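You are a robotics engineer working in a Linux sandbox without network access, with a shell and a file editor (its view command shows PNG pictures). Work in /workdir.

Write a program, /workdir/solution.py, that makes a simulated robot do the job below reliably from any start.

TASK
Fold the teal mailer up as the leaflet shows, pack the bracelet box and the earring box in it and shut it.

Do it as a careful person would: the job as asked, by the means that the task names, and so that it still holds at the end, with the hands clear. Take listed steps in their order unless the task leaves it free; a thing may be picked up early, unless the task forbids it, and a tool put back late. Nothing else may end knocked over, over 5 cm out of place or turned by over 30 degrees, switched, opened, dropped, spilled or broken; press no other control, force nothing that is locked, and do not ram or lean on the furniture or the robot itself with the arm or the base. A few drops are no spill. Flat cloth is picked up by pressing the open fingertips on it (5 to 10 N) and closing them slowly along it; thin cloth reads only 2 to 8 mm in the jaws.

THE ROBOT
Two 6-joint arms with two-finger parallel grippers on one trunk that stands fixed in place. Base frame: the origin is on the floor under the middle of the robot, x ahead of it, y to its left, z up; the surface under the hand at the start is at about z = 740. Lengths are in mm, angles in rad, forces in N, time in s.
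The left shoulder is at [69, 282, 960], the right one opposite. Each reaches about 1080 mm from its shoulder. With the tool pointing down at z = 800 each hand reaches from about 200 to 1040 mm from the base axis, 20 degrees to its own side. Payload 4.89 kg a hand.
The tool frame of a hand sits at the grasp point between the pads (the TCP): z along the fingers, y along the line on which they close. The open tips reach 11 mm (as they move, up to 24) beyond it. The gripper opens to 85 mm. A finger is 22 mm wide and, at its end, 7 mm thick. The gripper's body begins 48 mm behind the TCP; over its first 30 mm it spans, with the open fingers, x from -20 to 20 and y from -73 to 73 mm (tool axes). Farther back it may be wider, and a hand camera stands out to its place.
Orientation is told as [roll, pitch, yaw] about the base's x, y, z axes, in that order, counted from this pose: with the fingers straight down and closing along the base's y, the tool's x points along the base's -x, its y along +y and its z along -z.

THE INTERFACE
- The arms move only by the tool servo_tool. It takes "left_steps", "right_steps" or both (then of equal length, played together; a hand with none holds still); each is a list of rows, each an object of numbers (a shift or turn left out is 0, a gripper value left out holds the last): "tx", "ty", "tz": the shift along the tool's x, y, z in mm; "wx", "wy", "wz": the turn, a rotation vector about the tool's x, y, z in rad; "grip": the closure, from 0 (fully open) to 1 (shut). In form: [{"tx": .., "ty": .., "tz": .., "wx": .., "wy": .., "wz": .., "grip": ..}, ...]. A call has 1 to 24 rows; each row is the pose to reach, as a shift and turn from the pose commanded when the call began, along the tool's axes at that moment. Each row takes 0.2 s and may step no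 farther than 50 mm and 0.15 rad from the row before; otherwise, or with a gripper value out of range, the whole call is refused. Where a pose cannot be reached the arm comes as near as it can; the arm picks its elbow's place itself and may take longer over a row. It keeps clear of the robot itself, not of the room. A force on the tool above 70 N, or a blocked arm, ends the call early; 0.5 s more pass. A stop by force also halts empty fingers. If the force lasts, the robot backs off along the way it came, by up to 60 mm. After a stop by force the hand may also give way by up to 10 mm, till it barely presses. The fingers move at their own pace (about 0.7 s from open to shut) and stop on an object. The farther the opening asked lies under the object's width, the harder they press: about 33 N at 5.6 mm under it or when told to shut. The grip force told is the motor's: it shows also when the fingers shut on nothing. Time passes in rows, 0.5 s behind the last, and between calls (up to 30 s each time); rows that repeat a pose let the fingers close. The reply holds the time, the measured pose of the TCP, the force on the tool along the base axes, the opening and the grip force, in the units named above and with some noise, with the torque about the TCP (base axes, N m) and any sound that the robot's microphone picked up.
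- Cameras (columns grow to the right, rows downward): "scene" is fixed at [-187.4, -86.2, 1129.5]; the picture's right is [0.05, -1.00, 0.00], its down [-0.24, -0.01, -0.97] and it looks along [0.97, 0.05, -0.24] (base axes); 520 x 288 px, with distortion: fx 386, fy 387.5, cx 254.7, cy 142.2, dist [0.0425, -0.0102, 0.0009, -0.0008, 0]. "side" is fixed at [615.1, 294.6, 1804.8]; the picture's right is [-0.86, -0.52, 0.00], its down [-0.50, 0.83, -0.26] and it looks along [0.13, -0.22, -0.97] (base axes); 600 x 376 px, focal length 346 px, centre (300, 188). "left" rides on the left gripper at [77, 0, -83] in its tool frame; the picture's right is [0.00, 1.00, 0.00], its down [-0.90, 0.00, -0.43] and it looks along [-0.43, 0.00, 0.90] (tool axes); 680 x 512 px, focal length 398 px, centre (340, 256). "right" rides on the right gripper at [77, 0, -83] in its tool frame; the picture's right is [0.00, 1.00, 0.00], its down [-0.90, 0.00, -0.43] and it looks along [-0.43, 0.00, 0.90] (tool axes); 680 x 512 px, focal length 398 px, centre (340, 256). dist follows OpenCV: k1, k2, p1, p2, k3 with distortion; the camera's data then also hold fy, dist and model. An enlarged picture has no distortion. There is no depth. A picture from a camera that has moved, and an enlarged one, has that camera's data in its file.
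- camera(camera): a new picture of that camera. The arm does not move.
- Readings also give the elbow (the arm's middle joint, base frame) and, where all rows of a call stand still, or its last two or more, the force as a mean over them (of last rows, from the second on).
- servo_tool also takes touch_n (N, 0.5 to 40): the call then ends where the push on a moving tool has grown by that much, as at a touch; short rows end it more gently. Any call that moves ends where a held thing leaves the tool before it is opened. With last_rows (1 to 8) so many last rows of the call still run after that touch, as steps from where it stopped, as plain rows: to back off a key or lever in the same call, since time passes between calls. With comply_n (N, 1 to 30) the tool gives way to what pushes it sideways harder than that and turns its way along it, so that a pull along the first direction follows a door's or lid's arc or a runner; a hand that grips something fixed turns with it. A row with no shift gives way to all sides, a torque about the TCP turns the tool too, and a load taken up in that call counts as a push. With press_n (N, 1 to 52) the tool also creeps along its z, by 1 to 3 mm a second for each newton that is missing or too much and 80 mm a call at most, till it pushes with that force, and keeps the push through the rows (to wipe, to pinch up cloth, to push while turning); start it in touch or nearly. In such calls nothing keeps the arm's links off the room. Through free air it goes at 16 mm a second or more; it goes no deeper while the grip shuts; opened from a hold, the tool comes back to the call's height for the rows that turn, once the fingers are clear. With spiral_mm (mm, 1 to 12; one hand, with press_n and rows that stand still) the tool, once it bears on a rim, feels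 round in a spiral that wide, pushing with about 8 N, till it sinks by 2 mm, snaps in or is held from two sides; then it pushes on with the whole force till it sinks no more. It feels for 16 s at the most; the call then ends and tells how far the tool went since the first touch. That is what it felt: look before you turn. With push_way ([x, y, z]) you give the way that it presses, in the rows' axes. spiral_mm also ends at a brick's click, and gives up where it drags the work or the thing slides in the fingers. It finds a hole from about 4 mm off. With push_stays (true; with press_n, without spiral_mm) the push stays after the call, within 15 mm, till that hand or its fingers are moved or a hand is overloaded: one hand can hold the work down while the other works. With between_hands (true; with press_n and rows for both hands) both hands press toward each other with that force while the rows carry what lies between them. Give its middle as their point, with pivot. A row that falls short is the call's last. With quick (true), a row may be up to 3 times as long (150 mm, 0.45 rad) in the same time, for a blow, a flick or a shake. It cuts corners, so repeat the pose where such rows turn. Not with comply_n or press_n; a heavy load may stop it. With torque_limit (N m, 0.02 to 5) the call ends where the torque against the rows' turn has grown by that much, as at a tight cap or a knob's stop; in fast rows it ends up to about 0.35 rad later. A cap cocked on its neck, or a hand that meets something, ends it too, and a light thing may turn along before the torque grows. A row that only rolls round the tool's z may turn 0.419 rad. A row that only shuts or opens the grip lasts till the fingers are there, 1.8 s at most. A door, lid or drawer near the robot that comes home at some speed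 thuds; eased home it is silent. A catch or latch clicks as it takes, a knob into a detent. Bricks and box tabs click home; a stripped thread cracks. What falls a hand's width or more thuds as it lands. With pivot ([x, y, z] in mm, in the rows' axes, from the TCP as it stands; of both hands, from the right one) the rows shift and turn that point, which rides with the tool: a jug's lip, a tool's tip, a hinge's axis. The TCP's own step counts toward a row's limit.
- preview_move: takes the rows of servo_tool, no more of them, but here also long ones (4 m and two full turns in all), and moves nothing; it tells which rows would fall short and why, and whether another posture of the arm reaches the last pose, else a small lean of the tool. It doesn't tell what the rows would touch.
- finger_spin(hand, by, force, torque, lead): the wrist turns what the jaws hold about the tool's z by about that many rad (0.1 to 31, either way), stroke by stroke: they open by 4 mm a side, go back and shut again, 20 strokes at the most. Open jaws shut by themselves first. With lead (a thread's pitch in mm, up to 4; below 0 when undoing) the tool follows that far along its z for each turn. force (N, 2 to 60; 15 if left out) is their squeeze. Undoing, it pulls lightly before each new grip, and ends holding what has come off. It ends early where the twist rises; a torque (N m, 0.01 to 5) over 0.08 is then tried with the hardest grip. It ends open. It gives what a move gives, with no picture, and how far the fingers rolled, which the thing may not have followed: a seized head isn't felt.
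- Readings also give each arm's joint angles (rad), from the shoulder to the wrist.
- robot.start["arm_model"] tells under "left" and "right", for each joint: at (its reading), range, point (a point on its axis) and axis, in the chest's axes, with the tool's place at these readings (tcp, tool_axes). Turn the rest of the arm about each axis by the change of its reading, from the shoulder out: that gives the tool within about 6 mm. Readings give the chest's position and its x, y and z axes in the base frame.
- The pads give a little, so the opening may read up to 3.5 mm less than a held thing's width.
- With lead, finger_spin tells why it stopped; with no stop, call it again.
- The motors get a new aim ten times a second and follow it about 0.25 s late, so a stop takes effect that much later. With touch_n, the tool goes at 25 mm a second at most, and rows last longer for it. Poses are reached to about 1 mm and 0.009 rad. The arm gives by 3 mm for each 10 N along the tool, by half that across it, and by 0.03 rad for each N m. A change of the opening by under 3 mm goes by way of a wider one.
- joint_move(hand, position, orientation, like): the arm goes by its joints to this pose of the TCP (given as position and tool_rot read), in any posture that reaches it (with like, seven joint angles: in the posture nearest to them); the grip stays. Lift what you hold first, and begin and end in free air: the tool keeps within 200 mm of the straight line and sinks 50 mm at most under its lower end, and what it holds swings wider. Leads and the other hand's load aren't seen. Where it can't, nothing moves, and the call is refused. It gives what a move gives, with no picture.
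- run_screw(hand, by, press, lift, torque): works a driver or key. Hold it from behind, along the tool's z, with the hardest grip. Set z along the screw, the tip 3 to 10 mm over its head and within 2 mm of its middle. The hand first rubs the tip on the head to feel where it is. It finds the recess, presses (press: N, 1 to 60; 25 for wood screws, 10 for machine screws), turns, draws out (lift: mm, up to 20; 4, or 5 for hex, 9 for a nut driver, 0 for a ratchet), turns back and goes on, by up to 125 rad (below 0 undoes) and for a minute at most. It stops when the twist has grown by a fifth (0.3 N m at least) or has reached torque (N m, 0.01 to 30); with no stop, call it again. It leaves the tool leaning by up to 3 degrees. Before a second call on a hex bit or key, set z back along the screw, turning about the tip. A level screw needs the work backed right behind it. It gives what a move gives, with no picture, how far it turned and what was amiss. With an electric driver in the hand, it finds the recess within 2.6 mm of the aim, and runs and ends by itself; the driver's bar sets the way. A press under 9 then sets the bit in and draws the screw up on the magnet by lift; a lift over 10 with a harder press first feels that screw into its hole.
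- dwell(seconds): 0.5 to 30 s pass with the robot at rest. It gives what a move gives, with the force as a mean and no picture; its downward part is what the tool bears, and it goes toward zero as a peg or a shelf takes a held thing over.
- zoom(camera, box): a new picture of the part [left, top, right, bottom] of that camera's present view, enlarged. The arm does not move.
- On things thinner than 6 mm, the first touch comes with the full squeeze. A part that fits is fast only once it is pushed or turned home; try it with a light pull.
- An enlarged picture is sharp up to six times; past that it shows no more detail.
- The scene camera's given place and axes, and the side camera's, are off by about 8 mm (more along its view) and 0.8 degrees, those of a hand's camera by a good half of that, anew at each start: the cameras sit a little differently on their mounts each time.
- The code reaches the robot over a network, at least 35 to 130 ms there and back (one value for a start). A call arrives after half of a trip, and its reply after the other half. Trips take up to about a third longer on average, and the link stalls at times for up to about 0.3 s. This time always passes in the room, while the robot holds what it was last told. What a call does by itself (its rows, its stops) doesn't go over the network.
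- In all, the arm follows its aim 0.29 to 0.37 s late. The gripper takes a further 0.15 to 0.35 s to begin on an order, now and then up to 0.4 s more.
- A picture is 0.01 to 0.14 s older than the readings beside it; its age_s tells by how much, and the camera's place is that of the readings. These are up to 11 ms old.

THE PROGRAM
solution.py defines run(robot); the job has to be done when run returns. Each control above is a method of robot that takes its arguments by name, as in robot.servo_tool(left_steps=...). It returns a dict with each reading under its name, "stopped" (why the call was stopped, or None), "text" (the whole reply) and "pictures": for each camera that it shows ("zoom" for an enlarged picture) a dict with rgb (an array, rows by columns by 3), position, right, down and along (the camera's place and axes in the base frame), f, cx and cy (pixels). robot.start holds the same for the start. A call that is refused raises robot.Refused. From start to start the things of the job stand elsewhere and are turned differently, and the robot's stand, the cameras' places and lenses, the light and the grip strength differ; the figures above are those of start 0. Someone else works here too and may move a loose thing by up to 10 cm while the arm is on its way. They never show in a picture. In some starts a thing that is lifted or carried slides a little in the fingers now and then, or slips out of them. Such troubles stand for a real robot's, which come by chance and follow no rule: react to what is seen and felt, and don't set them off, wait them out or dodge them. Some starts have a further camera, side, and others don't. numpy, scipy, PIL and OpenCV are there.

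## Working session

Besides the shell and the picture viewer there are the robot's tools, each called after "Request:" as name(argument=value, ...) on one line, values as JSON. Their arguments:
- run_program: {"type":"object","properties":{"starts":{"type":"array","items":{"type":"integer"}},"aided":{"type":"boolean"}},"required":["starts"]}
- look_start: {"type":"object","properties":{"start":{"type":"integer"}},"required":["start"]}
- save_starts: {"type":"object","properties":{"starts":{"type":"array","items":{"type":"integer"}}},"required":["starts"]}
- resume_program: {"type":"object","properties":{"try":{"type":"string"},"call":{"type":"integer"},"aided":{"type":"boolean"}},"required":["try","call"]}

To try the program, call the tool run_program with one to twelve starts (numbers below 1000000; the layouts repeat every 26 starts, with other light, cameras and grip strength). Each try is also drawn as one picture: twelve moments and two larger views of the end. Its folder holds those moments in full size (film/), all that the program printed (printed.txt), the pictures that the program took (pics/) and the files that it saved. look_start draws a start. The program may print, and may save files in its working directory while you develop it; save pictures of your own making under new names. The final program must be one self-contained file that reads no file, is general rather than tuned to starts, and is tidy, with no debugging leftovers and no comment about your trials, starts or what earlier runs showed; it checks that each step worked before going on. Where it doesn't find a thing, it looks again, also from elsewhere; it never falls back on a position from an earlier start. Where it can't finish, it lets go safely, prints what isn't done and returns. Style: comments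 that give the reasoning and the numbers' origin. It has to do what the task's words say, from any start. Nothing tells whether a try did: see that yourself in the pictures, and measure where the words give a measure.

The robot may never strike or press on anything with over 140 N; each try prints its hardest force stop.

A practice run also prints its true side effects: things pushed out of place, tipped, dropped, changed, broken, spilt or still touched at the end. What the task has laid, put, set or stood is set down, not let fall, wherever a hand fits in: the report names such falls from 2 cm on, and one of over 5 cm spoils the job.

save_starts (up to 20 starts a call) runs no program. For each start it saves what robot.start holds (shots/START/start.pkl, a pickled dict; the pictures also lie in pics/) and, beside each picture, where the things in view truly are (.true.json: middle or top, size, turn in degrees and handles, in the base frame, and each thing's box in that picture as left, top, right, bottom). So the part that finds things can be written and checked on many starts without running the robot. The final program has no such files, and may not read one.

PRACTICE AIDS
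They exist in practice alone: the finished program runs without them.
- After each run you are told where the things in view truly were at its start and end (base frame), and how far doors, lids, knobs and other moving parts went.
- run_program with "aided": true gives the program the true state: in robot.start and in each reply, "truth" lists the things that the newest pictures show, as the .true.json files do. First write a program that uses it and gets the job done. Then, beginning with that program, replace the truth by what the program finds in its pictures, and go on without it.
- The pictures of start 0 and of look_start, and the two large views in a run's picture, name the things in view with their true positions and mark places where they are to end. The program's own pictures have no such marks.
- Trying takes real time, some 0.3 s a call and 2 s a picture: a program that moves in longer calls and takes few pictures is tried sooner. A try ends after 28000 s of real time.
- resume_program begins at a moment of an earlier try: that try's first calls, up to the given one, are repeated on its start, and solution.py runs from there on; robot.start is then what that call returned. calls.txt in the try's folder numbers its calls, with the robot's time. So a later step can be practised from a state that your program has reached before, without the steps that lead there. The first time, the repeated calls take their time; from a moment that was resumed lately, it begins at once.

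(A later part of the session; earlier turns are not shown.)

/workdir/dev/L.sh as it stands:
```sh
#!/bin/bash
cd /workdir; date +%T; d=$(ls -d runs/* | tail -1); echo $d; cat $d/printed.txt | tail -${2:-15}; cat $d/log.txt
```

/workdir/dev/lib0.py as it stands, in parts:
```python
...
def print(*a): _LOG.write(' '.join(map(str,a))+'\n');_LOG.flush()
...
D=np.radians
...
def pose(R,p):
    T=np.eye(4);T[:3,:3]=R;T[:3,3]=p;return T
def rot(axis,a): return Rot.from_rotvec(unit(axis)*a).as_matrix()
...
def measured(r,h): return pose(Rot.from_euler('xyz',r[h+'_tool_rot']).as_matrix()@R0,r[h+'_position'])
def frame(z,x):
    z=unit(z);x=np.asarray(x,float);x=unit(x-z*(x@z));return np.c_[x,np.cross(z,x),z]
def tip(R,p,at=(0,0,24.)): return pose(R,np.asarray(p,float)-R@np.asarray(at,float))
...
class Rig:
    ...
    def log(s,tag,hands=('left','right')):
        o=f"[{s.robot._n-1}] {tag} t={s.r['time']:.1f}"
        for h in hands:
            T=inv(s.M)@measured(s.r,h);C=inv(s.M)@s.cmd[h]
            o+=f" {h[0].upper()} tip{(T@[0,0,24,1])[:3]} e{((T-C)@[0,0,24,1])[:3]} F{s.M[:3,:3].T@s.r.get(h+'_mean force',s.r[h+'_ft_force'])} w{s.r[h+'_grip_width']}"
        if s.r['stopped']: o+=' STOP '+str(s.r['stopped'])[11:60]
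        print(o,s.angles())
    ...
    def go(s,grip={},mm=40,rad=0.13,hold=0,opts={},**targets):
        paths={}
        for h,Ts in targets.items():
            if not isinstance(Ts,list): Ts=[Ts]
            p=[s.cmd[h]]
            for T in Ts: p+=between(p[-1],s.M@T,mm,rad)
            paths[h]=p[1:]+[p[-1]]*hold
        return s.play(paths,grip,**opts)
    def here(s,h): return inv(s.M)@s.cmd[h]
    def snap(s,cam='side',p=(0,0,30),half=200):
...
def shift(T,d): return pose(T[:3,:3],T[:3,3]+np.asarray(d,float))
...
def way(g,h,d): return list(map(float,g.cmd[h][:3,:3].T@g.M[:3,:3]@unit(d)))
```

View /workdir/dev/a.png

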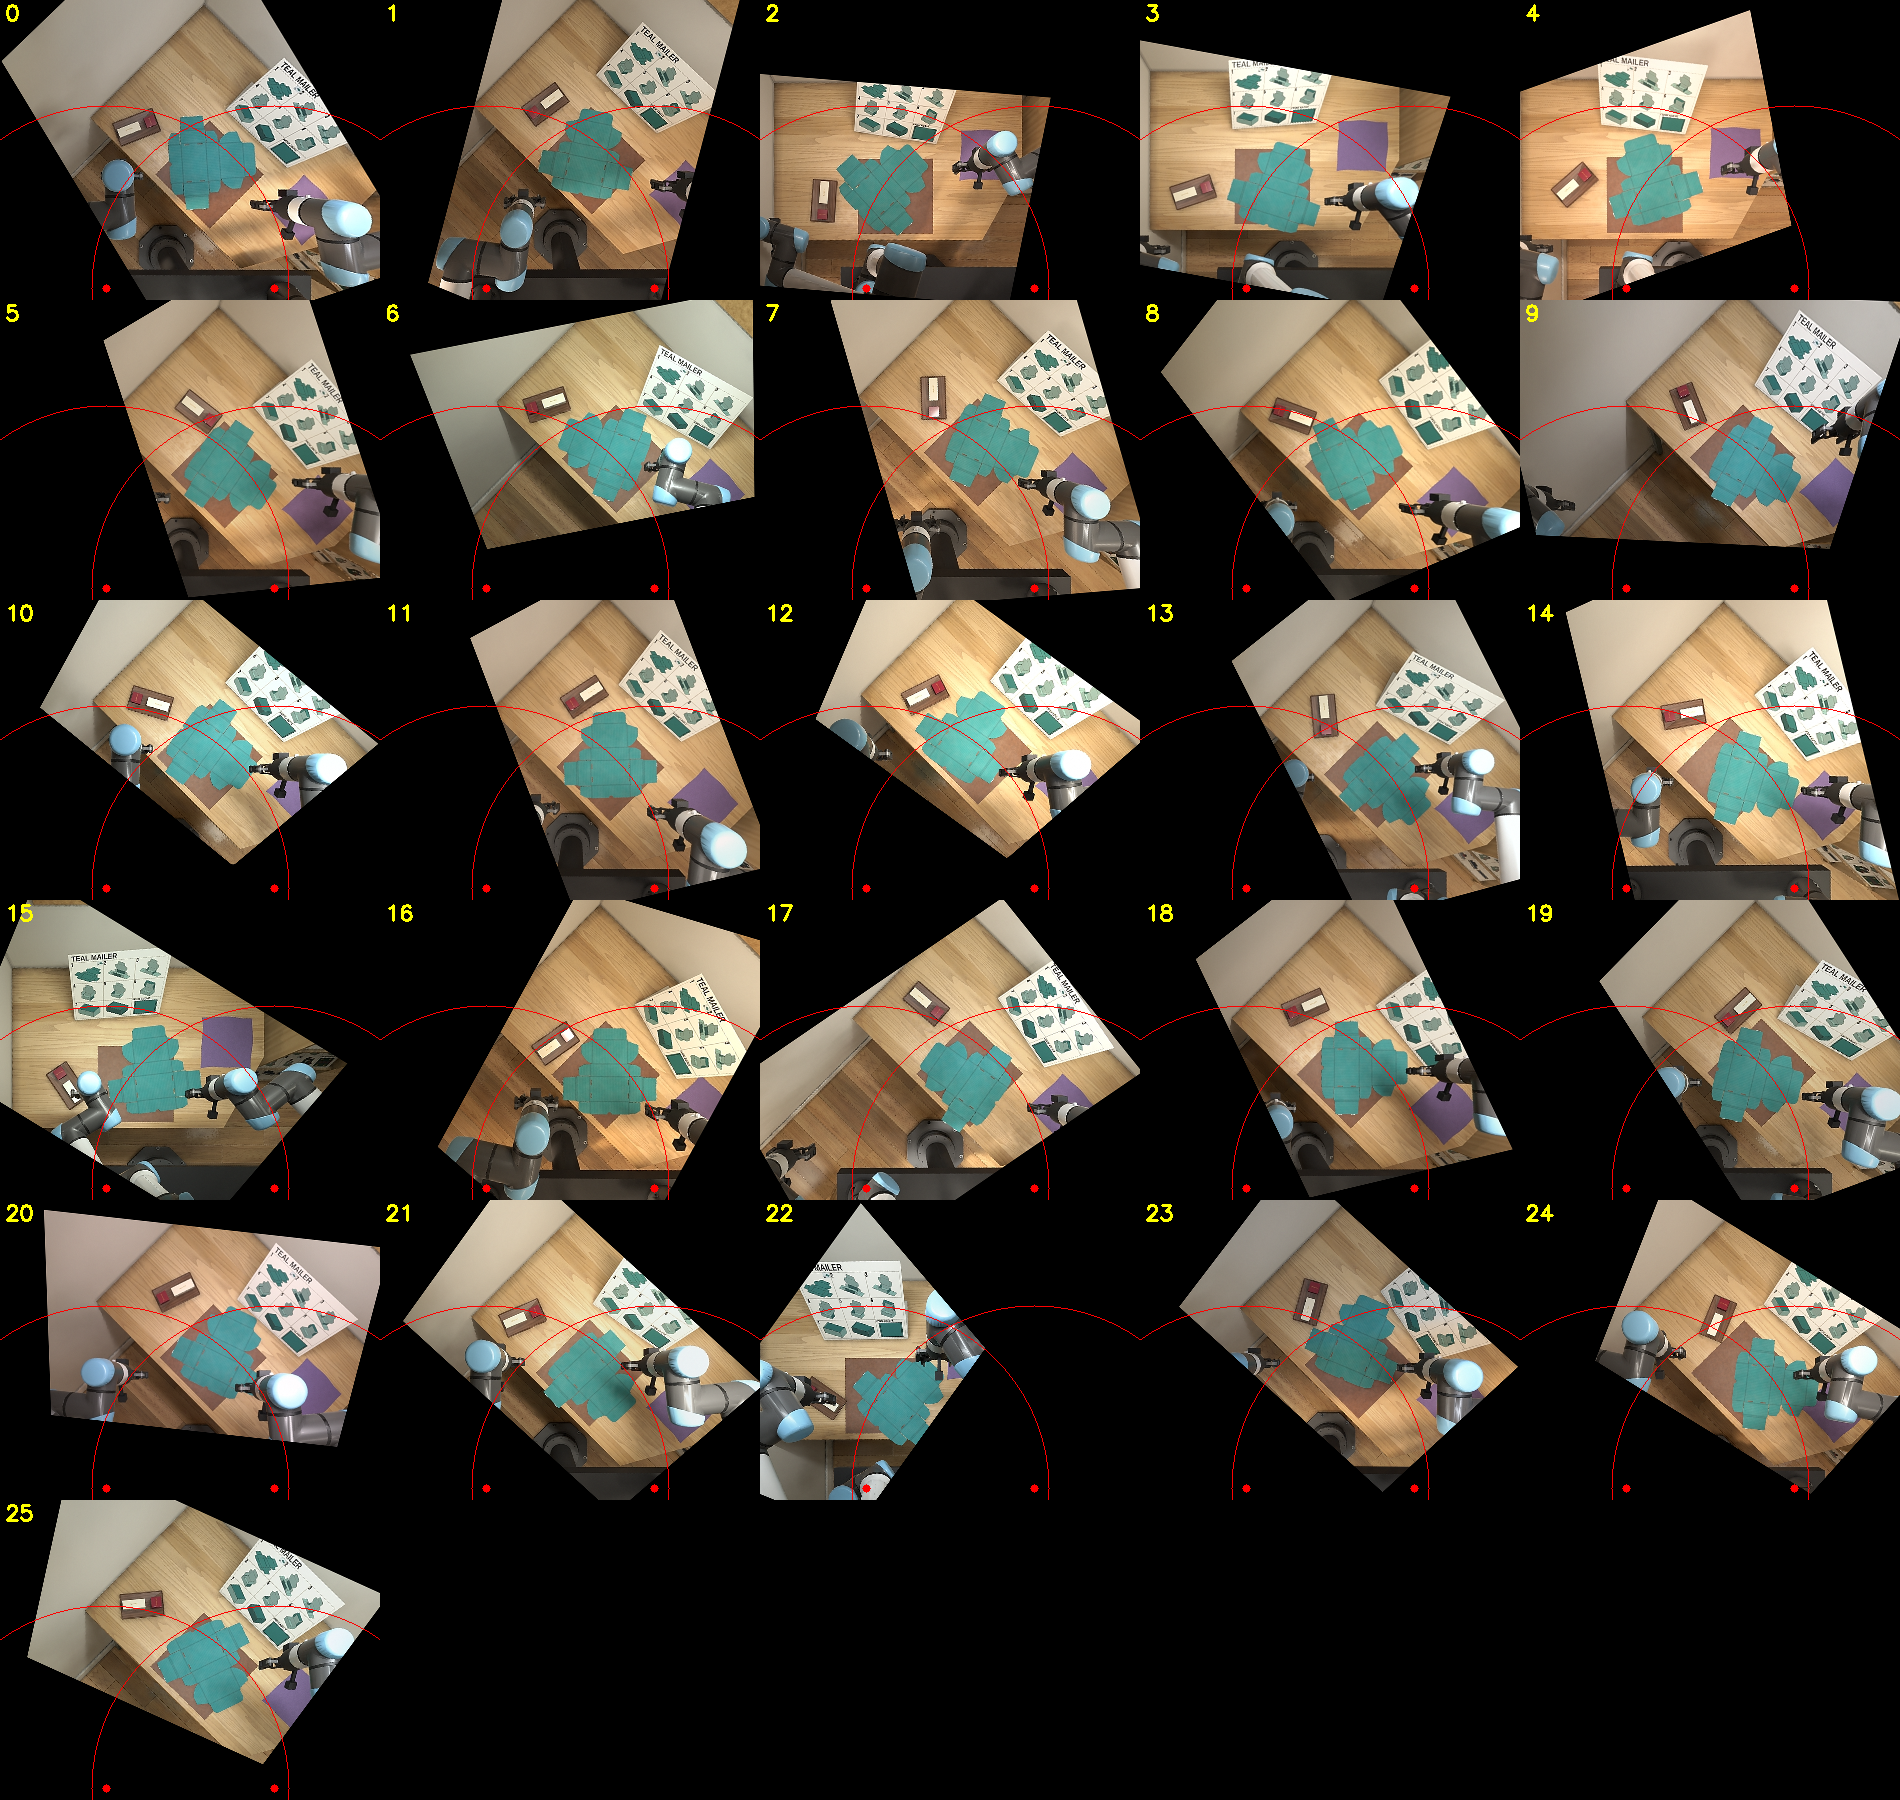

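```bash
cd /workdir && python3 -c "import mujoco;print(mujoco.__version__)"; cat > dev/e2.py <<'E'
def run(robot):
    g=Rig(robot);g.M=pose(rot((0,0,1),D(-88.1)),[646.8,-205.8,740])
    Rr=frame((0,0,-1),(0,-1,0))
    H=('right',)
    at=(-11,0,24)
    X=25
    def P(a,r,n=0):
        a=D(a);return tip(Rr,(X,-61.5-r*np.cos(a)-n*np.sin(a),1.4+r*np.sin(a)-n*np.cos(a)),at)
    def sync(h): g.cmd[h]=measured(g.r,h)
    def arc(a0,a1,F,m):
        d=g.here('right')[:3,3]-P(a0,62.5,1)[:3,3];m=D(m)
        g.go(right=[shift(P(a,62.5,1),d) for a in np.linspace(a0,a1,7)[1:]],hold=1,opts=dict(press_n=F,push_way=way(g,'right',(0,np.cos(m),-np.sin(m)))));g.log(f'{a1}')
    arc(52,85,18,70)
    g.go(left=shift(g.here('left'),(0,0,50)));sync('left')
    Rl=frame((0.65,0,-0.76),(0,-1,0))
    g.go(left=tip(Rl,(-135,20,20)),grip={'left':1});g.log('left off')
    arc(85,105,18,90)
    g.go(right=[shift(g.here('right'),P(a,62.5,1)[:3,3]-P(105,62.5,1)[:3,3]) for a in (112,120,128,135)],hold=3);g.log('135',H)
    sync('right')
    for z in (34,):
        g.go(right=tip(Rr,(X,-8,z),at),hold=3);g.log(f'z{z}',H)
    g.go(right=[P(130,62,8),P(100,62,8),P(70,62,12)],mm=15,hold=2);g.log('off',H)
    sync('right')
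    for top in (150,160,170):
        g.go(right=[P(a,52,1.4) for a in np.linspace(70,top,8)],hold=4);g.log(f'to{top}',H)
        if top==160:
            g.r=robot.dwell(seconds=2);g.log('dwell',H)
            g.r=robot.dwell(seconds=2);g.log('dwell',H)
        g.go(right=[P(a,52,1.4) for a in np.linspace(top,70,8)]);g.log(f'off',H)
    g.r=robot.dwell(seconds=4);g.log('dwell',H)
    g.snap('side',(0,-60,30),150)
E
cat dev/lib0.py dev/e2.py > solution.py
```

```text
3.10.0
```

```bash
cd /workdir && sed -i "s/^    arc(85,105,18,90)/    g.play({'left':[g.cmd['left']]*7},press_n=25,push_stays=True,push_way=way(g,'left',(0,0,-1)));g.log('press')\n    arc(85,105,18,90)/" dev/e2.py; cat dev/lib0.py dev/e2.py > solution.py
```

```text
(no output)
```

Request:
resume_program(try="009_start11", call=9, aided=true)

```text
start 11: the program ran to its end; ended at 64 s after 19 calls; force stops 0; side effects: mailer left side is still touched; picture: runs/010_start11/film.png
truly, at the start (base frame, mm): teal mailer middle [645.0, -206.0, 741.0], turned -88.0 degrees; bracelet box middle [1041.0, -106.0, 753.0], turned -57.0 degrees; teal mailer inside top [649.0, -205.0, 743.0], turned -88.0 degrees; earring box middle [981.0, -14.0, 753.0], turned -147.0 degrees; teal mailer left inner wall middle [639.0, -7.0, 741.0], turned to 0.0 degrees (shut 90.0, open 0.0); teal mailer left wall top middle [640.0, -41.0, 741.0], turned to 0.0 degrees (shut 90.0, open 0.0); teal mailer right front ear middle [557.0, -331.0, 741.0], turned to -0.0 degrees (shut 90.0, open 0.0); teal mailer left front ear middle [550.0, -86.0, 741.0], turned to -0.0 degrees (shut 90.0, open 0.0); teal mailer left outer wall middle [641.0, -76.0, 741.0], turned to 0.0 degrees (shut 90.0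, open 0.0); teal mailer right outer wall middle [649.0, -335.0, 741.0], turned to 0.0 degrees (shut 90.0, open 0.0); teal mailer right wall top middle [650.0, -370.0, 741.0], turned to 0.0 degrees (shut 90.0, open 0.0); teal mailer right inner wall middle [652.0, -405.0, 741.0], turned to 0.0 degrees (shut 90.0, open 0.0); teal mailer front wall middle [553.0, -208.0, 741.0], turned to 0.0 degrees (shut 90.0, open 0.0); teal mailer left back ear middle [733.0, -80.0, 741.0], turned to 0.0 degrees (shut 90.0, open 0.0); teal mailer right back ear middle [741.0, -325.0, 741.0], turned to 0.0 degrees (shut 90.0, open 0.0); teal mailer back wall middle [738.0, -203.0, 741.0], turned to -0.0 degrees (shut 90.0, open 0.0)
truly, at the end (base frame, mm): teal mailer middle [649.0, -206.0, 741.0], turned -88.0 degrees; bracelet box middle [1041.0, -106.0, 753.0], turned -57.0 degrees; teal mailer inside top [653.0, -206.0, 743.0], turned -88.0 degrees; earring box middle [981.0, -14.0, 753.0], turned -147.0 degrees; teal mailer left wall top middle [643.0, -41.0, 741.0], turned to 0.9 degrees (shut 90.0, open 0.0); teal mailer left outer wall middle [644.0, -76.0, 741.0], turned to -0.1 degrees (shut 90.0, open 0.0); teal mailer left inner wall middle [642.0, -7.0, 742.0], turned to -0.0 degrees (shut 90.0, open 0.0); teal mailer front wall middle [565.0, -209.0, 763.0], turned to 44.8 degrees (shut 90.0, open 0.0); teal mailer left back ear middle [736.0, -80.0, 742.0], turned to 0.0 degrees (shut 90.0, open 0.0); teal mailer left front ear middle [562.0, -87.0, 763.0], turned to 0.0 degrees (shut 90.0, open 0.0); teal mailer right front ear middle [570.0, -331.0, 763.0], turned to 0.0 degrees (shut 90.0, open 0.0); teal mailer right outer wall middle [654.0, -336.0, 742.0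], turned to 0.0 degrees (shut 90.0, open 0.0); teal mailer back wall middle [742.0, -203.0, 741.0], turned to 0.0 degrees (shut 90.0, open 0.0); teal mailer left lid wing middle [830.0, -89.0, 741.0], turned to 0.0 degrees (shut 90.0, open 0.0); teal mailer right wall top middle [655.0, -371.0, 742.0], turned to -0.0 degrees (shut 90.0, open 0.0); teal mailer right inner wall middle [656.0, -405.0, 742.0], turned to -0.0 degrees (shut 90.0, open 0.0)
truly, parts that move: teal mailer left inner wall turns from 90 (shut) to 0 (open) degrees: 0 at the start, 0 to 0 on the way, -0 at the end; teal mailer left wall top turns from 90 (shut) to 0 (open) degrees: 0 at the start, 0 to 0.9 on the way, 0.9 at the end; teal mailer right front ear turns from 90 (shut) to 0 (open) degrees: -0 at the start, -0 to -0 on the way, 0 at the end; teal mailer left front ear turns from 90 (shut) to 0 (open) degrees: -0 at the start, -0 to -0 on the way, 0 at the end; teal mailer left outer wall turns from 90 (shut) to 0 (open) degrees: 0 at the start, -0.1 to 0 on the way, -0.1 at the end; teal mailer right outer wall turns from 90 (shut) to 0 (open) degrees: 0 at the start, 0 to 0 on the way, 0 at the end; teal mailer right wall top turns from 90 (shut) to 0 (open) degrees: 0 at the start, 0 to 0 on the way, -0 at the end; teal mailer right inner wall turns from 90 (shut) to 0 (open) degrees: 0 at the start, 0 to 0 on the way, -0 at the end
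```

```bash
/workdir/dev/L.sh
```

```text
13:58:09
runs/010_start11
[1] 85 t=22.9 L tip[ 4.3 30.2  8. ] e[0. 0. 0.] F[-2.6 -3.1 44.2] w40.7 R tip[ 25.8 -73.1  63.9] e[0. 0. 0.] F[ 2.9 -3.9 11.6] w0.3 F=88.7 | [647.0, -206.0, 741.0] -88.0 t0
[3] left off t=27.5 L tip[-134.7   20.2   21.4] e[0.3 0.2 1.4] F[ 0.4 -0.   0.2] w0.3 R tip[ 25.8 -72.3  63.8] e[-0.   0.7 -0.1] F[ 0.1 -0.1  0. ] w0.3 F=44.8 | [649.0, -206.0, 742.0] -88.0 t0
[4] press t=29.6 L tip[-134.5   20.5    5.3] e[0. 0. 0.] F[-0.7 -3.2 13.9] w0.3 R tip[ 25.7 -72.8  64.2] e[-0.1  0.3  0.3] F[ 0.1 -0.   0.1] w0.3 F=44.8 Lt=0.9 | [649.0, -206.0, 741.0] -88.0 t0
[5] 105 t=31.8 L tip[-134.5   20.5    5.3] e[0. 0. 0.] F[-0.8 -5.1 25.1] w0.3 R tip[ 25.4 -51.4  20.4] e[0. 0. 0.] F[-0.8  0.6  0.1] w0.3 F=44.8 Lt=0.9 | [649.0, -206.0, 741.0] -88.0 t0
[6] 135 t=33.9 R tip[ 25.2 -22.9   5.8] e[-0.2  0.1  1.1] F[-0.   0.6  0.1] w0.3 F=44.8 Lt=0.9 | [649.0, -206.0, 741.0] -88.0 t0
[7] z34 t=35.4 R tip[ 25.7 -18.8  32.9] e[ 0.7  0.2 -1.1] F[-0.2  0.1  0.1] w0.3 F=44.8 Lt=0.9 | [649.0, -206.0, 741.0] -88.0 t0
[8] off t=38.1 R tip[  25.4 -106.    54.2] e[ 0.4 -1.  -1.4] F[ 0.1 -0.4  0.1] w0.3 F=44.8 Lt=0.9 | [649.0, -206.0, 741.0] -88.0 t0
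[9] to150 t=41.2 R tip[ 25.3 -26.5  29.6] e[0.3 1.6 1. ] F[ 0.   0.  -0.1] w0.3 F=44.8 Lt=0.9 | [649.0, -206.0, 741.0] -88.0 t0
[10] off t=43.5 R tip[ 25.6 -90.9  51.1] e[0.6 0.7 1.3] F[-0.2 -0.3 -0.4] w0.3 F=44.8 Lt=0.9 | [649.0, -206.0, 741.0] -88.0 t0
[11] to160 t=46.6 R tip[ 26.  -23.4  20.6] e[1.  0.8 0.1] F[-0.1 -0.   0. ] w0.3 F=44.8 Lt=0.9 | [649.0, -206.0, 741.0] -88.0 t0
[12] dwell t=49.4 R tip[ 26.  -23.4  20.6] e[1.  0.8 0.1] F[ 0.1 -0.2  0.1] w0.3 F=44.8 Lt=0.9 | [649.0, -206.0, 741.0] -88.0 t0
[13] dwell t=52.0 R tip[ 26.  -23.4  20.6] e[1.  0.8 0.1] F[0.1 0.  0.2] w0.3 F=44.8 Lt=0.9 | [649.0, -206.0, 741.0] -88.0 t0
[14] off t=54.3 R tip[ 25.4 -90.9  50.1] e[0.4 0.7 0.3] F[-0.3 -0.4  0.2] w0.3 F=44.8 Lt=0.9 | [649.0, -206.0, 741.0] -88.0 t0
[15] to170 t=57.4 R tip[ 26.2 -21.   12.3] e[1.2 0.6 0.5] F[-0.2  0.  -0.1] w0.3 F=44.8 Lt=0.9 | [649.0, -206.0, 741.0] -88.0 t0
[16] off t=59.7 R tip[ 25.6 -91.   49.4] e[ 0.6  0.6 -0.4] F[ 0.5 -1.   0.6] w0.3 F=44.8 Lt=0.9 | [649.0, -206.0, 741.0] -88.0 t0
[17] dwell t=64.3 R tip[ 25.6 -90.9  49.4] e[ 0.6  0.7 -0.4] F[-0.1 -0.1  0.1] w0.3 F=44.8 Lt=0.9 | [649.0, -206.0, 741.0] -88.0 t0
[19] snap side F=44.8 Lt=0.9 | [649.0, -206.0, 741.0] -88.0 t0
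```

```bash
cd /workdir && cat > dev/e2.py <<'E'
def run(robot):
    g=Rig(robot);g.M=pose(rot((0,0,1),D(-88.1)),[649,-205.8,740])
    Rr=frame((0,0,-1),(0,-1,0))
    H=('right',)
    at=(-11,0,24)
    X=-40
    def P(a,r,n=0):
        a=D(a);return tip(Rr,(X,-61.5-r*np.cos(a)-n*np.sin(a),1.4+r*np.sin(a)-n*np.cos(a)),at)
    g.go(right=[P(80,80),P(40,85),P(30,66)]);g.log('out',H)
    g.go(right=[P(a,60,1.4) for a in np.linspace(35,70,5)]);g.log('70',H)
    for top in (135,150,160,170):
        g.go(right=[P(a,52,1.4) for a in np.linspace(70,top,8)],hold=4);g.log(f'to{top}',H)
        if top==160:
            g.r=robot.dwell(seconds=3);g.log('dwell',H)
        g.go(right=[P(a,52,1.4) for a in np.linspace(top,62,7)]);g.log(f'off',H)
    g.r=robot.dwell(seconds=3);g.log('dwell',H)
    # right front ear
    def E(a,r=44):
        f=D(g.true['teal mailer front wall']['now'])
        a=D(a);n=np.array([np.sin(a),-np.cos(a)])
        p=np.array([94.8,-61.5-38*np.cos(f)])+r*np.array([np.cos(a),np.sin(a)])+n*(1.4+8*abs(n[0])+11*abs(n[1]))
        return tip(Rr,(p[0],p[1],33))
    g.go(right=[tip(Rr,(140,-110,45))]);g.log('ear',H)
    path=[E(a) for a in range(0,171,10)]
    for top in (9,13,15,17):
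        g.go(right=path[0 if top==9 else 5:top+1],hold=3);g.log(f'ear{top}',H)
        g.go(right=path[top:3:-2]);g.log(f'off',H)
    g.snap('side',(0,-60,30),150)
E
cat dev/lib0.py dev/e2.py > solution.py
```

```text
(no output)
```

Request:
resume_program(try="010_start11", call=13, aided=true)

```text
start 11: the program ran to its end; ended at 85 s after 23 calls; force stops 0; side effects: mailer left side is still touched; picture: runs/011_start11/film.png
truly, at the start (base frame, mm): teal mailer middle [645.0, -206.0, 741.0], turned -88.0 degrees; bracelet box middle [1041.0, -106.0, 753.0], turned -57.0 degrees; teal mailer inside top [649.0, -205.0, 743.0], turned -88.0 degrees; earring box middle [981.0, -14.0, 753.0], turned -147.0 degrees; teal mailer left inner wall middle [639.0, -7.0, 741.0], turned to 0.0 degrees (shut 90.0, open 0.0); teal mailer left wall top middle [640.0, -41.0, 741.0], turned to 0.0 degrees (shut 90.0, open 0.0); teal mailer right front ear middle [557.0, -331.0, 741.0], turned to -0.0 degrees (shut 90.0, open 0.0); teal mailer left front ear middle [550.0, -86.0, 741.0], turned to -0.0 degrees (shut 90.0, open 0.0); teal mailer left outer wall middle [641.0, -76.0, 741.0], turned to 0.0 degrees (shut 90.0, open 0.0); teal mailer right outer wall middle [649.0, -335.0, 741.0], turned to 0.0 degrees (shut 90.0, open 0.0); teal mailer right wall top middle [650.0, -370.0, 741.0], turned to 0.0 degrees (shut 90.0, open 0.0); teal mailer right inner wall middle [652.0, -405.0, 741.0], turned to 0.0 degrees (shut 90.0, open 0.0); teal mailer front wall middle [553.0, -208.0, 741.0], turned to 0.0 degrees (shut 90.0, open 0.0); teal mailer left back ear middle [733.0, -80.0, 741.0], turned to 0.0 degrees (shut 90.0, open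 0.0); teal mailer right back ear middle [741.0, -325.0, 741.0], turned to 0.0 degrees (shut 90.0, open 0.0); teal mailer back wall middle [738.0, -203.0, 741.0], turned to -0.0 degrees (shut 90.0, open 0.0)
truly, at the end (base frame, mm): teal mailer middle [662.0, -186.0, 742.0], turned -85.0 degrees; bracelet box middle [1043.0, -104.0, 753.0], turned -58.0 degrees; teal mailer inside top [666.0, -186.0, 744.0], turned -85.0 degrees; earring box middle [984.0, -11.0, 753.0], turned -148.0 degrees; teal mailer left outer wall middle [650.0, -57.0, 741.0], turned to 0.3 degrees (shut 90.0, open 0.0); teal mailer left wall top middle [647.0, -22.0, 741.0], turned to 1.1 degrees (shut 90.0, open 0.0); teal mailer right front ear middle [625.0, -283.0, 780.0], turned to 92.7 degrees (shut 90.0, open 0.0); teal mailer left inner wall middle [644.0, 12.0, 742.0], turned to -0.0 degrees (shut 90.0, open 0.0); teal mailer left back ear middle [742.0, -56.0, 742.0], turned to 1.3 degrees (shut 90.0, open 0.0); teal mailer right wall top middle [676.0, -351.0, 742.0], turned to 1.1 degrees (shut 90.0, open 0.0); teal mailer right outer wall middle [673.0, -316.0, 742.0], turned to -1.4 degrees (shut 90.0, open 0.0); teal mailer left front ear middle [574.0, -72.0, 768.0], turned to -14.8 degrees (shut 90.0, open 0.0); teal mailer right inner wall middle [679.0, -385.0, 742.0], turned to 1.2 degrees (shut 90.0, open 0.0); teal mailer front wall middle [591.0, -192.0, 772.0], turned to 72.5 degrees (shut 90.0, open 0.0); teal mailer back wall middle [754.0, -178.0, 742.0], turned to 0.0 degrees (shut 90.0, open 0.0); teal mailer right back ear middle [763.0, -300.0, 743.0], turned to 0.1 degrees (shut 90.0, open 0.0)
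truly, parts that move: teal mailer left inner wall turns from 90 (shut) to 0 (open) degrees: 0 at the start, 0 to 0 on the way, -0 at the end; teal mailer left wall top turns from 90 (shut) to 0 (open) degrees: 0 at the start, 0 to 1.1 on the way, 1.1 at the end; teal mailer right front ear turns from 90 (shut) to 0 (open) degrees: -0 at the start, -34.9 to 172 on the way, 92.7 at the end; teal mailer left front ear turns from 90 (shut) to 0 (open) degrees: -0 at the start, -34.9 to -0 on the way, -14.8 at the end; teal mailer left outer wall turns from 90 (shut) to 0 (open) degrees: 0 at the start, -0.1 to 4.4 on the way, 0.3 at the end; teal mailer right outer wall turns from 90 (shut) to 0 (open) degrees: 0 at the start, -18 to 0 on the way, -1.4 at the end; teal mailer right wall top turns from 90 (shut) to 0 (open) degrees: 0 at the start, 0 to 9.1 on the way, 1.1 at the end; teal mailer right inner wall turns from 90 (shut) to 0 (open) degrees: 0 at the start, 0 to 4.4 on the way, 1.2 at the end
```

```bash
/workdir/dev/L.sh
```

```text
14:01:46
runs/011_start11
[1] out t=32.3 R tip[ -40.3 -129.9   36. ] e[-0.3 -0.2  1.6] F[ 0.6 -0.5 -0.3] w0.3 F=44.8 Lt=0.9 | [649.0, -206.0, 741.0] -88.0 t0
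[2] 70 t=34.0 R tip[-39.8 -94.5  56.9] e[ 0.2 -0.2 -0.4] F[ 0.9 -1.2 -0.4] w0.3 F=71.2 Lt=0.9 | [649.0, -206.0, 742.0] -88.0 t0
[3] to135 t=37.1 R tip[-40.1 -36.6  38.7] e[-0.1  0.2 -0.5] F[ 0.1 -4.2  1.4] w0.3 F=135.2 LFe=-1.2 RFe=-1.0 Lt=0.9 | [649.0, -206.0, 742.0] -88.0 t0
[4] off t=39.2 R tip[-39.1 -96.2  46.9] e[0.9 2.  0.2] F[ 1.   0.5 -0.6] w0.3 F=71.3 LFe=-1.3 RFe=-1.2 Lt=0.9 | [649.0, -206.0, 742.0] -88.0 t0
[5] to150 t=42.3 R tip[-38.8 -27.5  33.3] e[1.2 0.7 4.7] F[  2.5 -10.6  13.4] w0.3 F=143.5 LFe=-13.4 RFe=-13.1 Lt=0.9 | [653.0, -206.0, 741.0] -87.0 t0
[6] off t=44.4 R tip[-39.8 -96.9  45.6] e[ 0.2  1.2 -1.1] F[-0.4 -0.3 -0.3] w0.3 F=78.5 LFe=-1.9 RFe=-1.9 Lt=0.9 | [653.0, -206.0, 741.0] -87.0 t0
[7] to160 t=47.5 R tip[-40.  -23.6  29.6] e[0.  0.5 9.1] F[  2.6 -13.9  26.8] w0.3 F=146.4 LFe=-19.2 RFe=-19.0 Lt=1.0 | [658.0, -205.0, 741.0] -85.0 t0
[8] dwell t=51.1 R tip[-40.  -21.8  26.8] e[-0.   2.3  6.3] F[ 1.1 -5.6 17.8] w0.3 F=150.5 LFe=-34.9 RFe=-34.9 Lt=1.0 | [658.0, -205.0, 741.0] -85.0 t0
[9] off t=53.2 R tip[-38.6 -96.9  46.3] e[ 1.4  1.3 -0.4] F[ 0.9 -0.4 -0.5] w0.3 F=87.5 LFe=-14.0 RFe=-14.0 Lt=1.0 | [658.0, -205.0, 741.0] -85.0 t0
[10] to170 t=56.4 R tip[-40.  -22.9  24.3] e[-0.  -1.4 12.5] F[  2.2 -22.6  37.3] w0.3 F=152.3 LFe=-33.1 RFe=-33.1 Lt=1.0 | [659.0, -205.0, 741.0] -85.0 t0
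[11] off t=58.5 R tip[-39.  -97.   46.5] e[ 1.   1.2 -0.2] F[-0.1  0.1 -0.7] w0.3 F=88.9 LFe=-16.0 RFe=-16.0 Lt=1.0 | [659.0, -205.0, 741.0] -85.0 t0
[12] dwell t=62.1 R tip[-39.  -96.8  46.4] e[ 1.   1.4 -0.3] F[ 0.  -0.1 -0.1] w0.3 F=88.9 LFe=-16.0 RFe=-16.0 Lt=1.0 | [659.0, -205.0, 741.0] -85.0 t0
[13] ear t=63.8 R tip[ 141.2 -111.2   44.1] e[ 1.2 -1.2 -0.9] F[-0.7 -0.1 -0.6] w0.3 F=88.9 LFe=-16.0 RFe=-16.0 Lt=1.0 | [659.0, -205.0, 741.0] -85.0 t0
[14] ear9 t=67.1 R tip[115.5 -15.9  38.1] e[11.3  2.3  5.1] F[33.6 -4.4 13.2] w0.3 F=109.6 B=0.5 LFe=-16.0 RFe=44.1 LBe=4.2 Lo=4.4 Lt=1.0 Ro=-18.0 Rt=9.1 Ri=4.4 | [665.0, -197.0, 749.0] -83.0 t4
[15] off t=68.4 R tip[134.6 -37.4  32.1] e[ 0.4  0.5 -0.9] F[-0.3 -0.1  0.2] w0.3 F=89.2 LFe=-16.0 RFe=20.3 LBe=1.4 Lo=0.8 Lt=1.0 Ro=-3.4 Rt=1.4 Ri=1.3 | [665.0, -199.0, 743.0] -82.0 t1
[16] ear13 t=71.5 R tip[ 86.  -18.2  35.4] e[8.3 1.  2.4] F[27.6 -5.8  8.4] w0.3 F=92.2 LFe=-16.0 RFe=101.4 LBe=1.9 Lo=2.0 Lt=1.1 Ro=-3.6 Rt=1.2 Ri=1.3 | [665.0, -183.0, 745.0] -84.0 t2
[17] off t=73.3 R tip[135.4 -37.9  32.1] e[ 1.2 -0.  -0.9] F[-0.3  0.4  0.6] w0.3 F=89.2 LFe=-16.0 RFe=53.1 LBe=1.4 Lo=0.8 Lt=1.1 Ro=-3.3 Rt=1.2 Ri=1.2 | [665.0, -184.0, 743.0] -84.0 t1
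[18] ear15 t=76.8 R tip[ 64.4 -25.7  32.8] e[ 0.3  1.6 -0.2] F[1.  0.7 0.3] w0.3 F=74.9 LFe=-15.9 RFe=154.8 LBe=1.4 Lo=0.8 Lt=1.1 Ro=-3.2 Rt=1.2 Ri=1.2 | [665.0, -185.0, 743.0] -84.0 t1
[19] off t=78.7 R tip[134.  -36.3  32.1] e[-0.3  1.6 -0.9] F[ 0.6 -0.5 -0.6] w0.3 F=74.0 LFe=-15.9 RFe=81.8 LBe=1.4 Lo=0.5 Lt=1.1 Ro=-2.1 Rt=1.2 Ri=1.2 | [665.0, -185.0, 742.0] -84.0 t1
[20] ear17 t=82.6 R tip[ 53.5 -39.1  33.1] e[-0.3  2.1  0.1] F[2.3 2.7 0.8] w0.3 F=70.8 LFe=-14.9 RFe=172.0 LBe=1.3 Lt=1.1 Rt=1.1 Ri=1.2 | [662.0, -186.0, 741.0] -85.0 t0
[21] off t=84.7 R tip[134.2 -37.2  32.6] e[-0.   0.7 -0.4] F[ 0.7  0.2 -0.5] w0.3 F=72.5 LFe=-14.8 RFe=92.7 LBe=1.3 Lt=1.1 Ro=-1.4 Rt=1.1 Ri=1.2 | [662.0, -186.0, 742.0] -85.0 t0
[23] snap side F=72.5 LFe=-14.8 RFe=92.7 LBe=1.3 Lt=1.1 Ro=-1.4 Rt=1.1 Ri=1.2 | [662.0, -186.0, 742.0] -85.0 t0
```

```bash
cd /workdir && cat > dev/e2.py <<'E'
def run(robot):
    g=Rig(robot);g.M=pose(rot((0,0,1),D(-88.1)),[649,-205.8,740])
    Rr=frame((0,0,-1),(0,-1,0))
    H=('right',)
    at=(-11,0,24)
    X=-40
    def P(a,r,n=0,at=at):
        a=D(a);return tip(Rr,(X,-61.5-r*np.cos(a)-n*np.sin(a),1.4+r*np.sin(a)-n*np.cos(a)),at)
    for wait in (0,0,6,12):
        g.go(right=[P(a,52,1.4) for a in np.linspace(70,134,5)],hold=3);g.log(f'to',H)
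        if wait:
            for k in range(2): g.r=robot.dwell(seconds=wait/2);g.log('dwell',H)
        g.go(right=[P(a,52,1.4) for a in np.linspace(125,62,4)]);g.log(f'off',H)
    b=(11,0,24)
    g.go(right=[P(62,85),P(110,80,0,b),P(100,50,0,b)])
    a0=g.true['teal mailer front wall']['now']
    def Q(a): return tip(Rr,(X,-61.5-62.5*np.cos(D(a))+1.4,min(45,62.5*np.sin(D(a))-3)),b) if a>90 else P(a,50,-1.4,b)
    for d in (5,10,15,25,40):
        g.go(right=Q(a0-d),mm=15,hold=4);g.log(f'rev{d}',H)
        g.go(right=P(100,50,0,b),mm=15);g.log('off',H)
E
cat dev/lib0.py dev/e2.py > solution.py
```

```text
(no output)
```

Request:
resume_program(try="011_start11", call=17, aided=true)

```text
start 11: the program ran to its end; ended at 94 s after 23 calls; force stops 0; side effects: mailer left side is still touched; picture: runs/012_start11/film.png
truly, at the start (base frame, mm): teal mailer middle [645.0, -206.0, 741.0], turned -88.0 degrees; bracelet box middle [1041.0, -106.0, 753.0], turned -57.0 degrees; teal mailer inside top [649.0, -205.0, 743.0], turned -88.0 degrees; earring box middle [981.0, -14.0, 753.0], turned -147.0 degrees; teal mailer left inner wall middle [639.0, -7.0, 741.0], turned to 0.0 degrees (shut 90.0, open 0.0); teal mailer left wall top middle [640.0, -41.0, 741.0], turned to 0.0 degrees (shut 90.0, open 0.0); teal mailer right front ear middle [557.0, -331.0, 741.0], turned to -0.0 degrees (shut 90.0, open 0.0); teal mailer left front ear middle [550.0, -86.0, 741.0], turned to -0.0 degrees (shut 90.0, open 0.0); teal mailer left outer wall middle [641.0, -76.0, 741.0], turned to 0.0 degrees (shut 90.0, open 0.0); teal mailer right outer wall middle [649.0, -335.0, 741.0], turned to 0.0 degrees (shut 90.0, open 0.0); teal mailer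 right wall top middle [650.0, -370.0, 741.0], turned to 0.0 degrees (shut 90.0, open 0.0); teal mailer right inner wall middle [652.0, -405.0, 741.0], turned to 0.0 degrees (shut 90.0, open 0.0); teal mailer front wall middle [553.0, -208.0, 741.0], turned to 0.0 degrees (shut 90.0, open 0.0); teal mailer left back ear middle [733.0, -80.0, 741.0], turned to 0.0 degrees (shut 90.0, open 0.0); teal mailer right back ear middle [741.0, -325.0, 741.0], turned to 0.0 degrees (shut 90.0, open 0.0); teal mailer back wall middle [738.0, -203.0, 741.0], turned to -0.0 degrees (shut 90.0, open 0.0)
truly, at the end (base frame, mm): teal mailer middle [650.0, -206.0, 741.0], turned -88.0 degrees; bracelet box middle [1041.0, -106.0, 753.0], turned -57.0 degrees; teal mailer inside top [654.0, -206.0, 743.0], turned -88.0 degrees; earring box middle [981.0, -14.0, 753.0], turned -147.0 degrees; teal mailer left wall top middle [643.0, -41.0, 741.0], turned to 0.9 degrees (shut 90.0, open 0.0); teal mailer left outer wall middle [645.0, -76.0, 741.0], turned to -0.1 degrees (shut 90.0, open 0.0); teal mailer left inner wall middle [642.0, -7.0, 742.0], turned to -0.0 degrees (shut 90.0, open 0.0); teal mailer front wall middle [573.0, -209.0, 769.0], turned to 60.6 degrees (shut 90.0, open 0.0); teal mailer left back ear middle [737.0, -80.0, 742.0], turned to 0.1 degrees (shut 90.0, open 0.0); teal mailer left front ear middle [568.0, -87.0, 768.0], turned to -1.2 degrees (shut 90.0, open 0.0); teal mailer back wall middle [743.0, -202.0, 741.0], turned to 0.0 degrees (shut 90.0, open 0.0); teal mailer left lid wing middle [831.0, -88.0, 742.0], turned to 0.1 degrees (shut 90.0, open 0.0); teal mailer right front ear middle [578.0, -331.0, 768.0], turned to -1.1 degrees (shut 90.0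, open 0.0); teal mailer right outer wall middle [655.0, -336.0, 742.0], turned to -0.0 degrees (shut 90.0, open 0.0); teal mailer right wall top middle [656.0, -371.0, 742.0], turned to -0.0 degrees (shut 90.0, open 0.0); teal mailer lid middle [834.0, -199.0, 742.0], turned to -0.0 degrees (shut 90.0, open 0.0)
truly, parts that move: teal mailer left inner wall turns from 90 (shut) to 0 (open) degrees: 0 at the start, 0 to 0 on the way, -0 at the end; teal mailer left wall top turns from 90 (shut) to 0 (open) degrees: 0 at the start, 0 to 0.9 on the way, 0.9 at the end; teal mailer right front ear turns from 90 (shut) to 0 (open) degrees: -0 at the start, -1.2 to -0 on the way, -1.1 at the end; teal mailer left front ear turns from 90 (shut) to 0 (open) degrees: -0 at the start, -1.3 to -0 on the way, -1.2 at the end; teal mailer left outer wall turns from 90 (shut) to 0 (open) degrees: 0 at the start, -0.1 to 0 on the way, -0.1 at the end; teal mailer right outer wall turns from 90 (shut) to 0 (open) degrees: 0 at the start, 0 to 0 on the way, -0 at the end; teal mailer right wall top turns from 90 (shut) to 0 (open) degrees: 0 at the start, 0 to 0 on the way, -0 at the end; teal mailer right inner wall turns from 90 (shut) to 0 (open) degrees: 0 at the start, 0 to 0 on the way, -0 at the end
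```

```bash
/workdir/dev/L.sh | sed -e 's/LFe.*|//'
```

```text
14:05:38
runs/012_start11
[1] to t=41.5 R tip[-39.6 -38.2  39.9] e[ 0.4 -0.8  0.1] F[-0.4 -2.8  0.9] w0.2 F=133.4  [649.0, -206.0, 742.0] -88.0 t0
[2] off t=43.0 R tip[-39.9 -99.1  46. ] e[ 0.1 -1.  -0.7] F[-0.3  0.7  0. ] w0.2 F=73.9  [649.0, -206.0, 742.0] -88.0 t0
[3] to t=45.3 R tip[-40.9 -38.6  39.6] e[-0.9 -1.2 -0.2] F[ 0.6 -1.   2.6] w0.2 F=133.0  [649.0, -206.0, 741.0] -88.0 t0
[4] off t=46.8 R tip[-39.9 -98.5  46.3] e[ 0.1 -0.4 -0.4] F[ 0.1 -0.3 -0.6] w0.2 F=75.4  [649.0, -206.0, 742.0] -88.0 t0
[5] to t=49.2 R tip[-40.6 -37.   39.1] e[-0.6  0.3 -0.7] F[ 0.2 -2.8  0.4] w0.2 F=134.6  [649.0, -206.0, 742.0] -88.0 t0
[6] dwell t=52.7 R tip[-40.6 -36.9  39.1] e[-0.6  0.4 -0.7] F[-0.1 -2.7  0.8] w0.2 F=134.6  [650.0, -206.0, 742.0] -88.0 t0
[7] dwell t=56.3 R tip[-40.7 -37.   39.3] e[-0.7  0.4 -0.5] F[ 0.5 -1.8  1.1] w0.2 F=134.2  [650.0, -206.0, 741.0] -88.0 t0
[8] off t=57.9 R tip[-41.5 -99.5  46.9] e[-1.5 -1.3  0.2] F[ 0.2 -0.4  0.2] w0.2 F=79.3  [650.0, -206.0, 742.0] -88.0 t0
[9] to t=60.2 R tip[-41.1 -39.9  39.3] e[-1.1 -2.5 -0.5] F[ 0.2 -1.3  1.7] w0.2 F=132.0  [650.0, -206.0, 741.0] -88.0 t0
[10] dwell t=66.8 R tip[-41.2 -39.9  39.3] e[-1.2 -2.5 -0.5] F[ 0.9 -1.1  1.9] w0.2 F=131.9  [650.0, -206.0, 741.0] -88.0 t0
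[11] dwell t=73.3 R tip[-41.2 -39.9  39.4] e[-1.2 -2.5 -0.4] F[ 0.7 -1.   2. ] w0.2 F=131.8  [650.0, -206.0, 741.0] -88.0 t0
[12] off t=75.7 R tip[ -41.1 -100.2   45.8] e[-1.1 -2.1 -0.9] F[-0.5 -0.5 -0.2] w0.2 F=79.2  [650.0, -206.0, 741.0] -88.0 t0
[14] rev5 t=79.4 R tip[-41.5 -64.9  49.3] e[-1.5 -2.1 -0.6] F[-0.1 -0.1 -0.2] w0.2 F=70.9  [650.0, -206.0, 741.0] -88.0 t0
[15] off t=80.5 R tip[-40.6 -43.2  50.6] e[-0.6 -1.4 -0. ] F[-0.2 -0.7  0.1] w0.2 F=70.9  [650.0, -206.0, 741.0] -88.0 t0
[16] rev10 t=82.4 R tip[-41.3 -68.5  48.3] e[-1.3 -1.5 -0.3] F[-0.1  0.1 -0.1] w0.2 F=66.6  [650.0, -206.0, 741.0] -88.0 t0
[17] off t=83.5 R tip[-41.1 -42.9  50.1] e[-1.1 -1.1 -0.5] F[-0.3 -1.1  0.6] w0.2 F=66.6  [650.0, -206.0, 741.0] -88.0 t0
[18] rev15 t=85.4 R tip[-39.8 -73.5  46.6] e[ 0.2 -2.5 -0.4] F[-0.   0.4 -0. ] w0.2 F=61.1  [650.0, -206.0, 741.0] -88.0 t0
[19] off t=86.5 R tip[-40.4 -44.1  50.4] e[-0.4 -2.3 -0.2] F[-0.1  0.1  0. ] w0.2 F=63.3  [650.0, -206.0, 741.0] -88.0 t0
[20] rev25 t=88.7 R tip[-41.5 -79.2  43.3] e[-1.5 -0.6  0.5] F[-0.2  0.6  0.4] w0.2 F=53.2  [650.0, -206.0, 741.0] -88.0 t0
[21] off t=90.0 R tip[-40.8 -43.2  50.1] e[-0.8 -1.4 -0.5] F[ 0.4  0.1 -0.3] w0.2 F=63.3  [650.0, -206.0, 741.0] -88.0 t0
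[22] rev40 t=92.3 R tip[-41.7 -90.5  33.9] e[-1.7 -2.2 -0.2] F[-0.3  1.1  0.6] w0.2 F=37.1  [650.0, -206.0, 741.0] -88.0 t0
[23] off t=93.8 R tip[-40.9 -43.6  50.3] e[-0.9 -1.8 -0.3] F[-0.1 -0.3 -0.1] w0.2 F=60.6  [650.0, -206.0, 741.0] -88.0 t0
```

```bash
cd /workdir
for g in egl osmesa; do MUJOCO_GL=$g timeout 60 python3 -c "
import mujoco,time
m=mujoco.MjModel.from_xml_string('<mujoco><visual><global offwidth=\"800\" offheight=\"600\"/></visual><worldbody><light pos=\"0 0 2\"/><geom size=\".1\"/></worldbody></mujoco>');d=mujoco.MjData(m);mujoco.mj_forward(m,d)
r=mujoco.Renderer(m,512,680);r.update_scene(d);r.render();t=time.time();print('$g',r.render().mean(),time.time()-t)" 2>&1 | tail -1; done
```

```text
AttributeError: 'NoneType' object has no attribute 'eglQueryString'
AttributeError: 'NoneType' object has no attribute 'glGetError'
```

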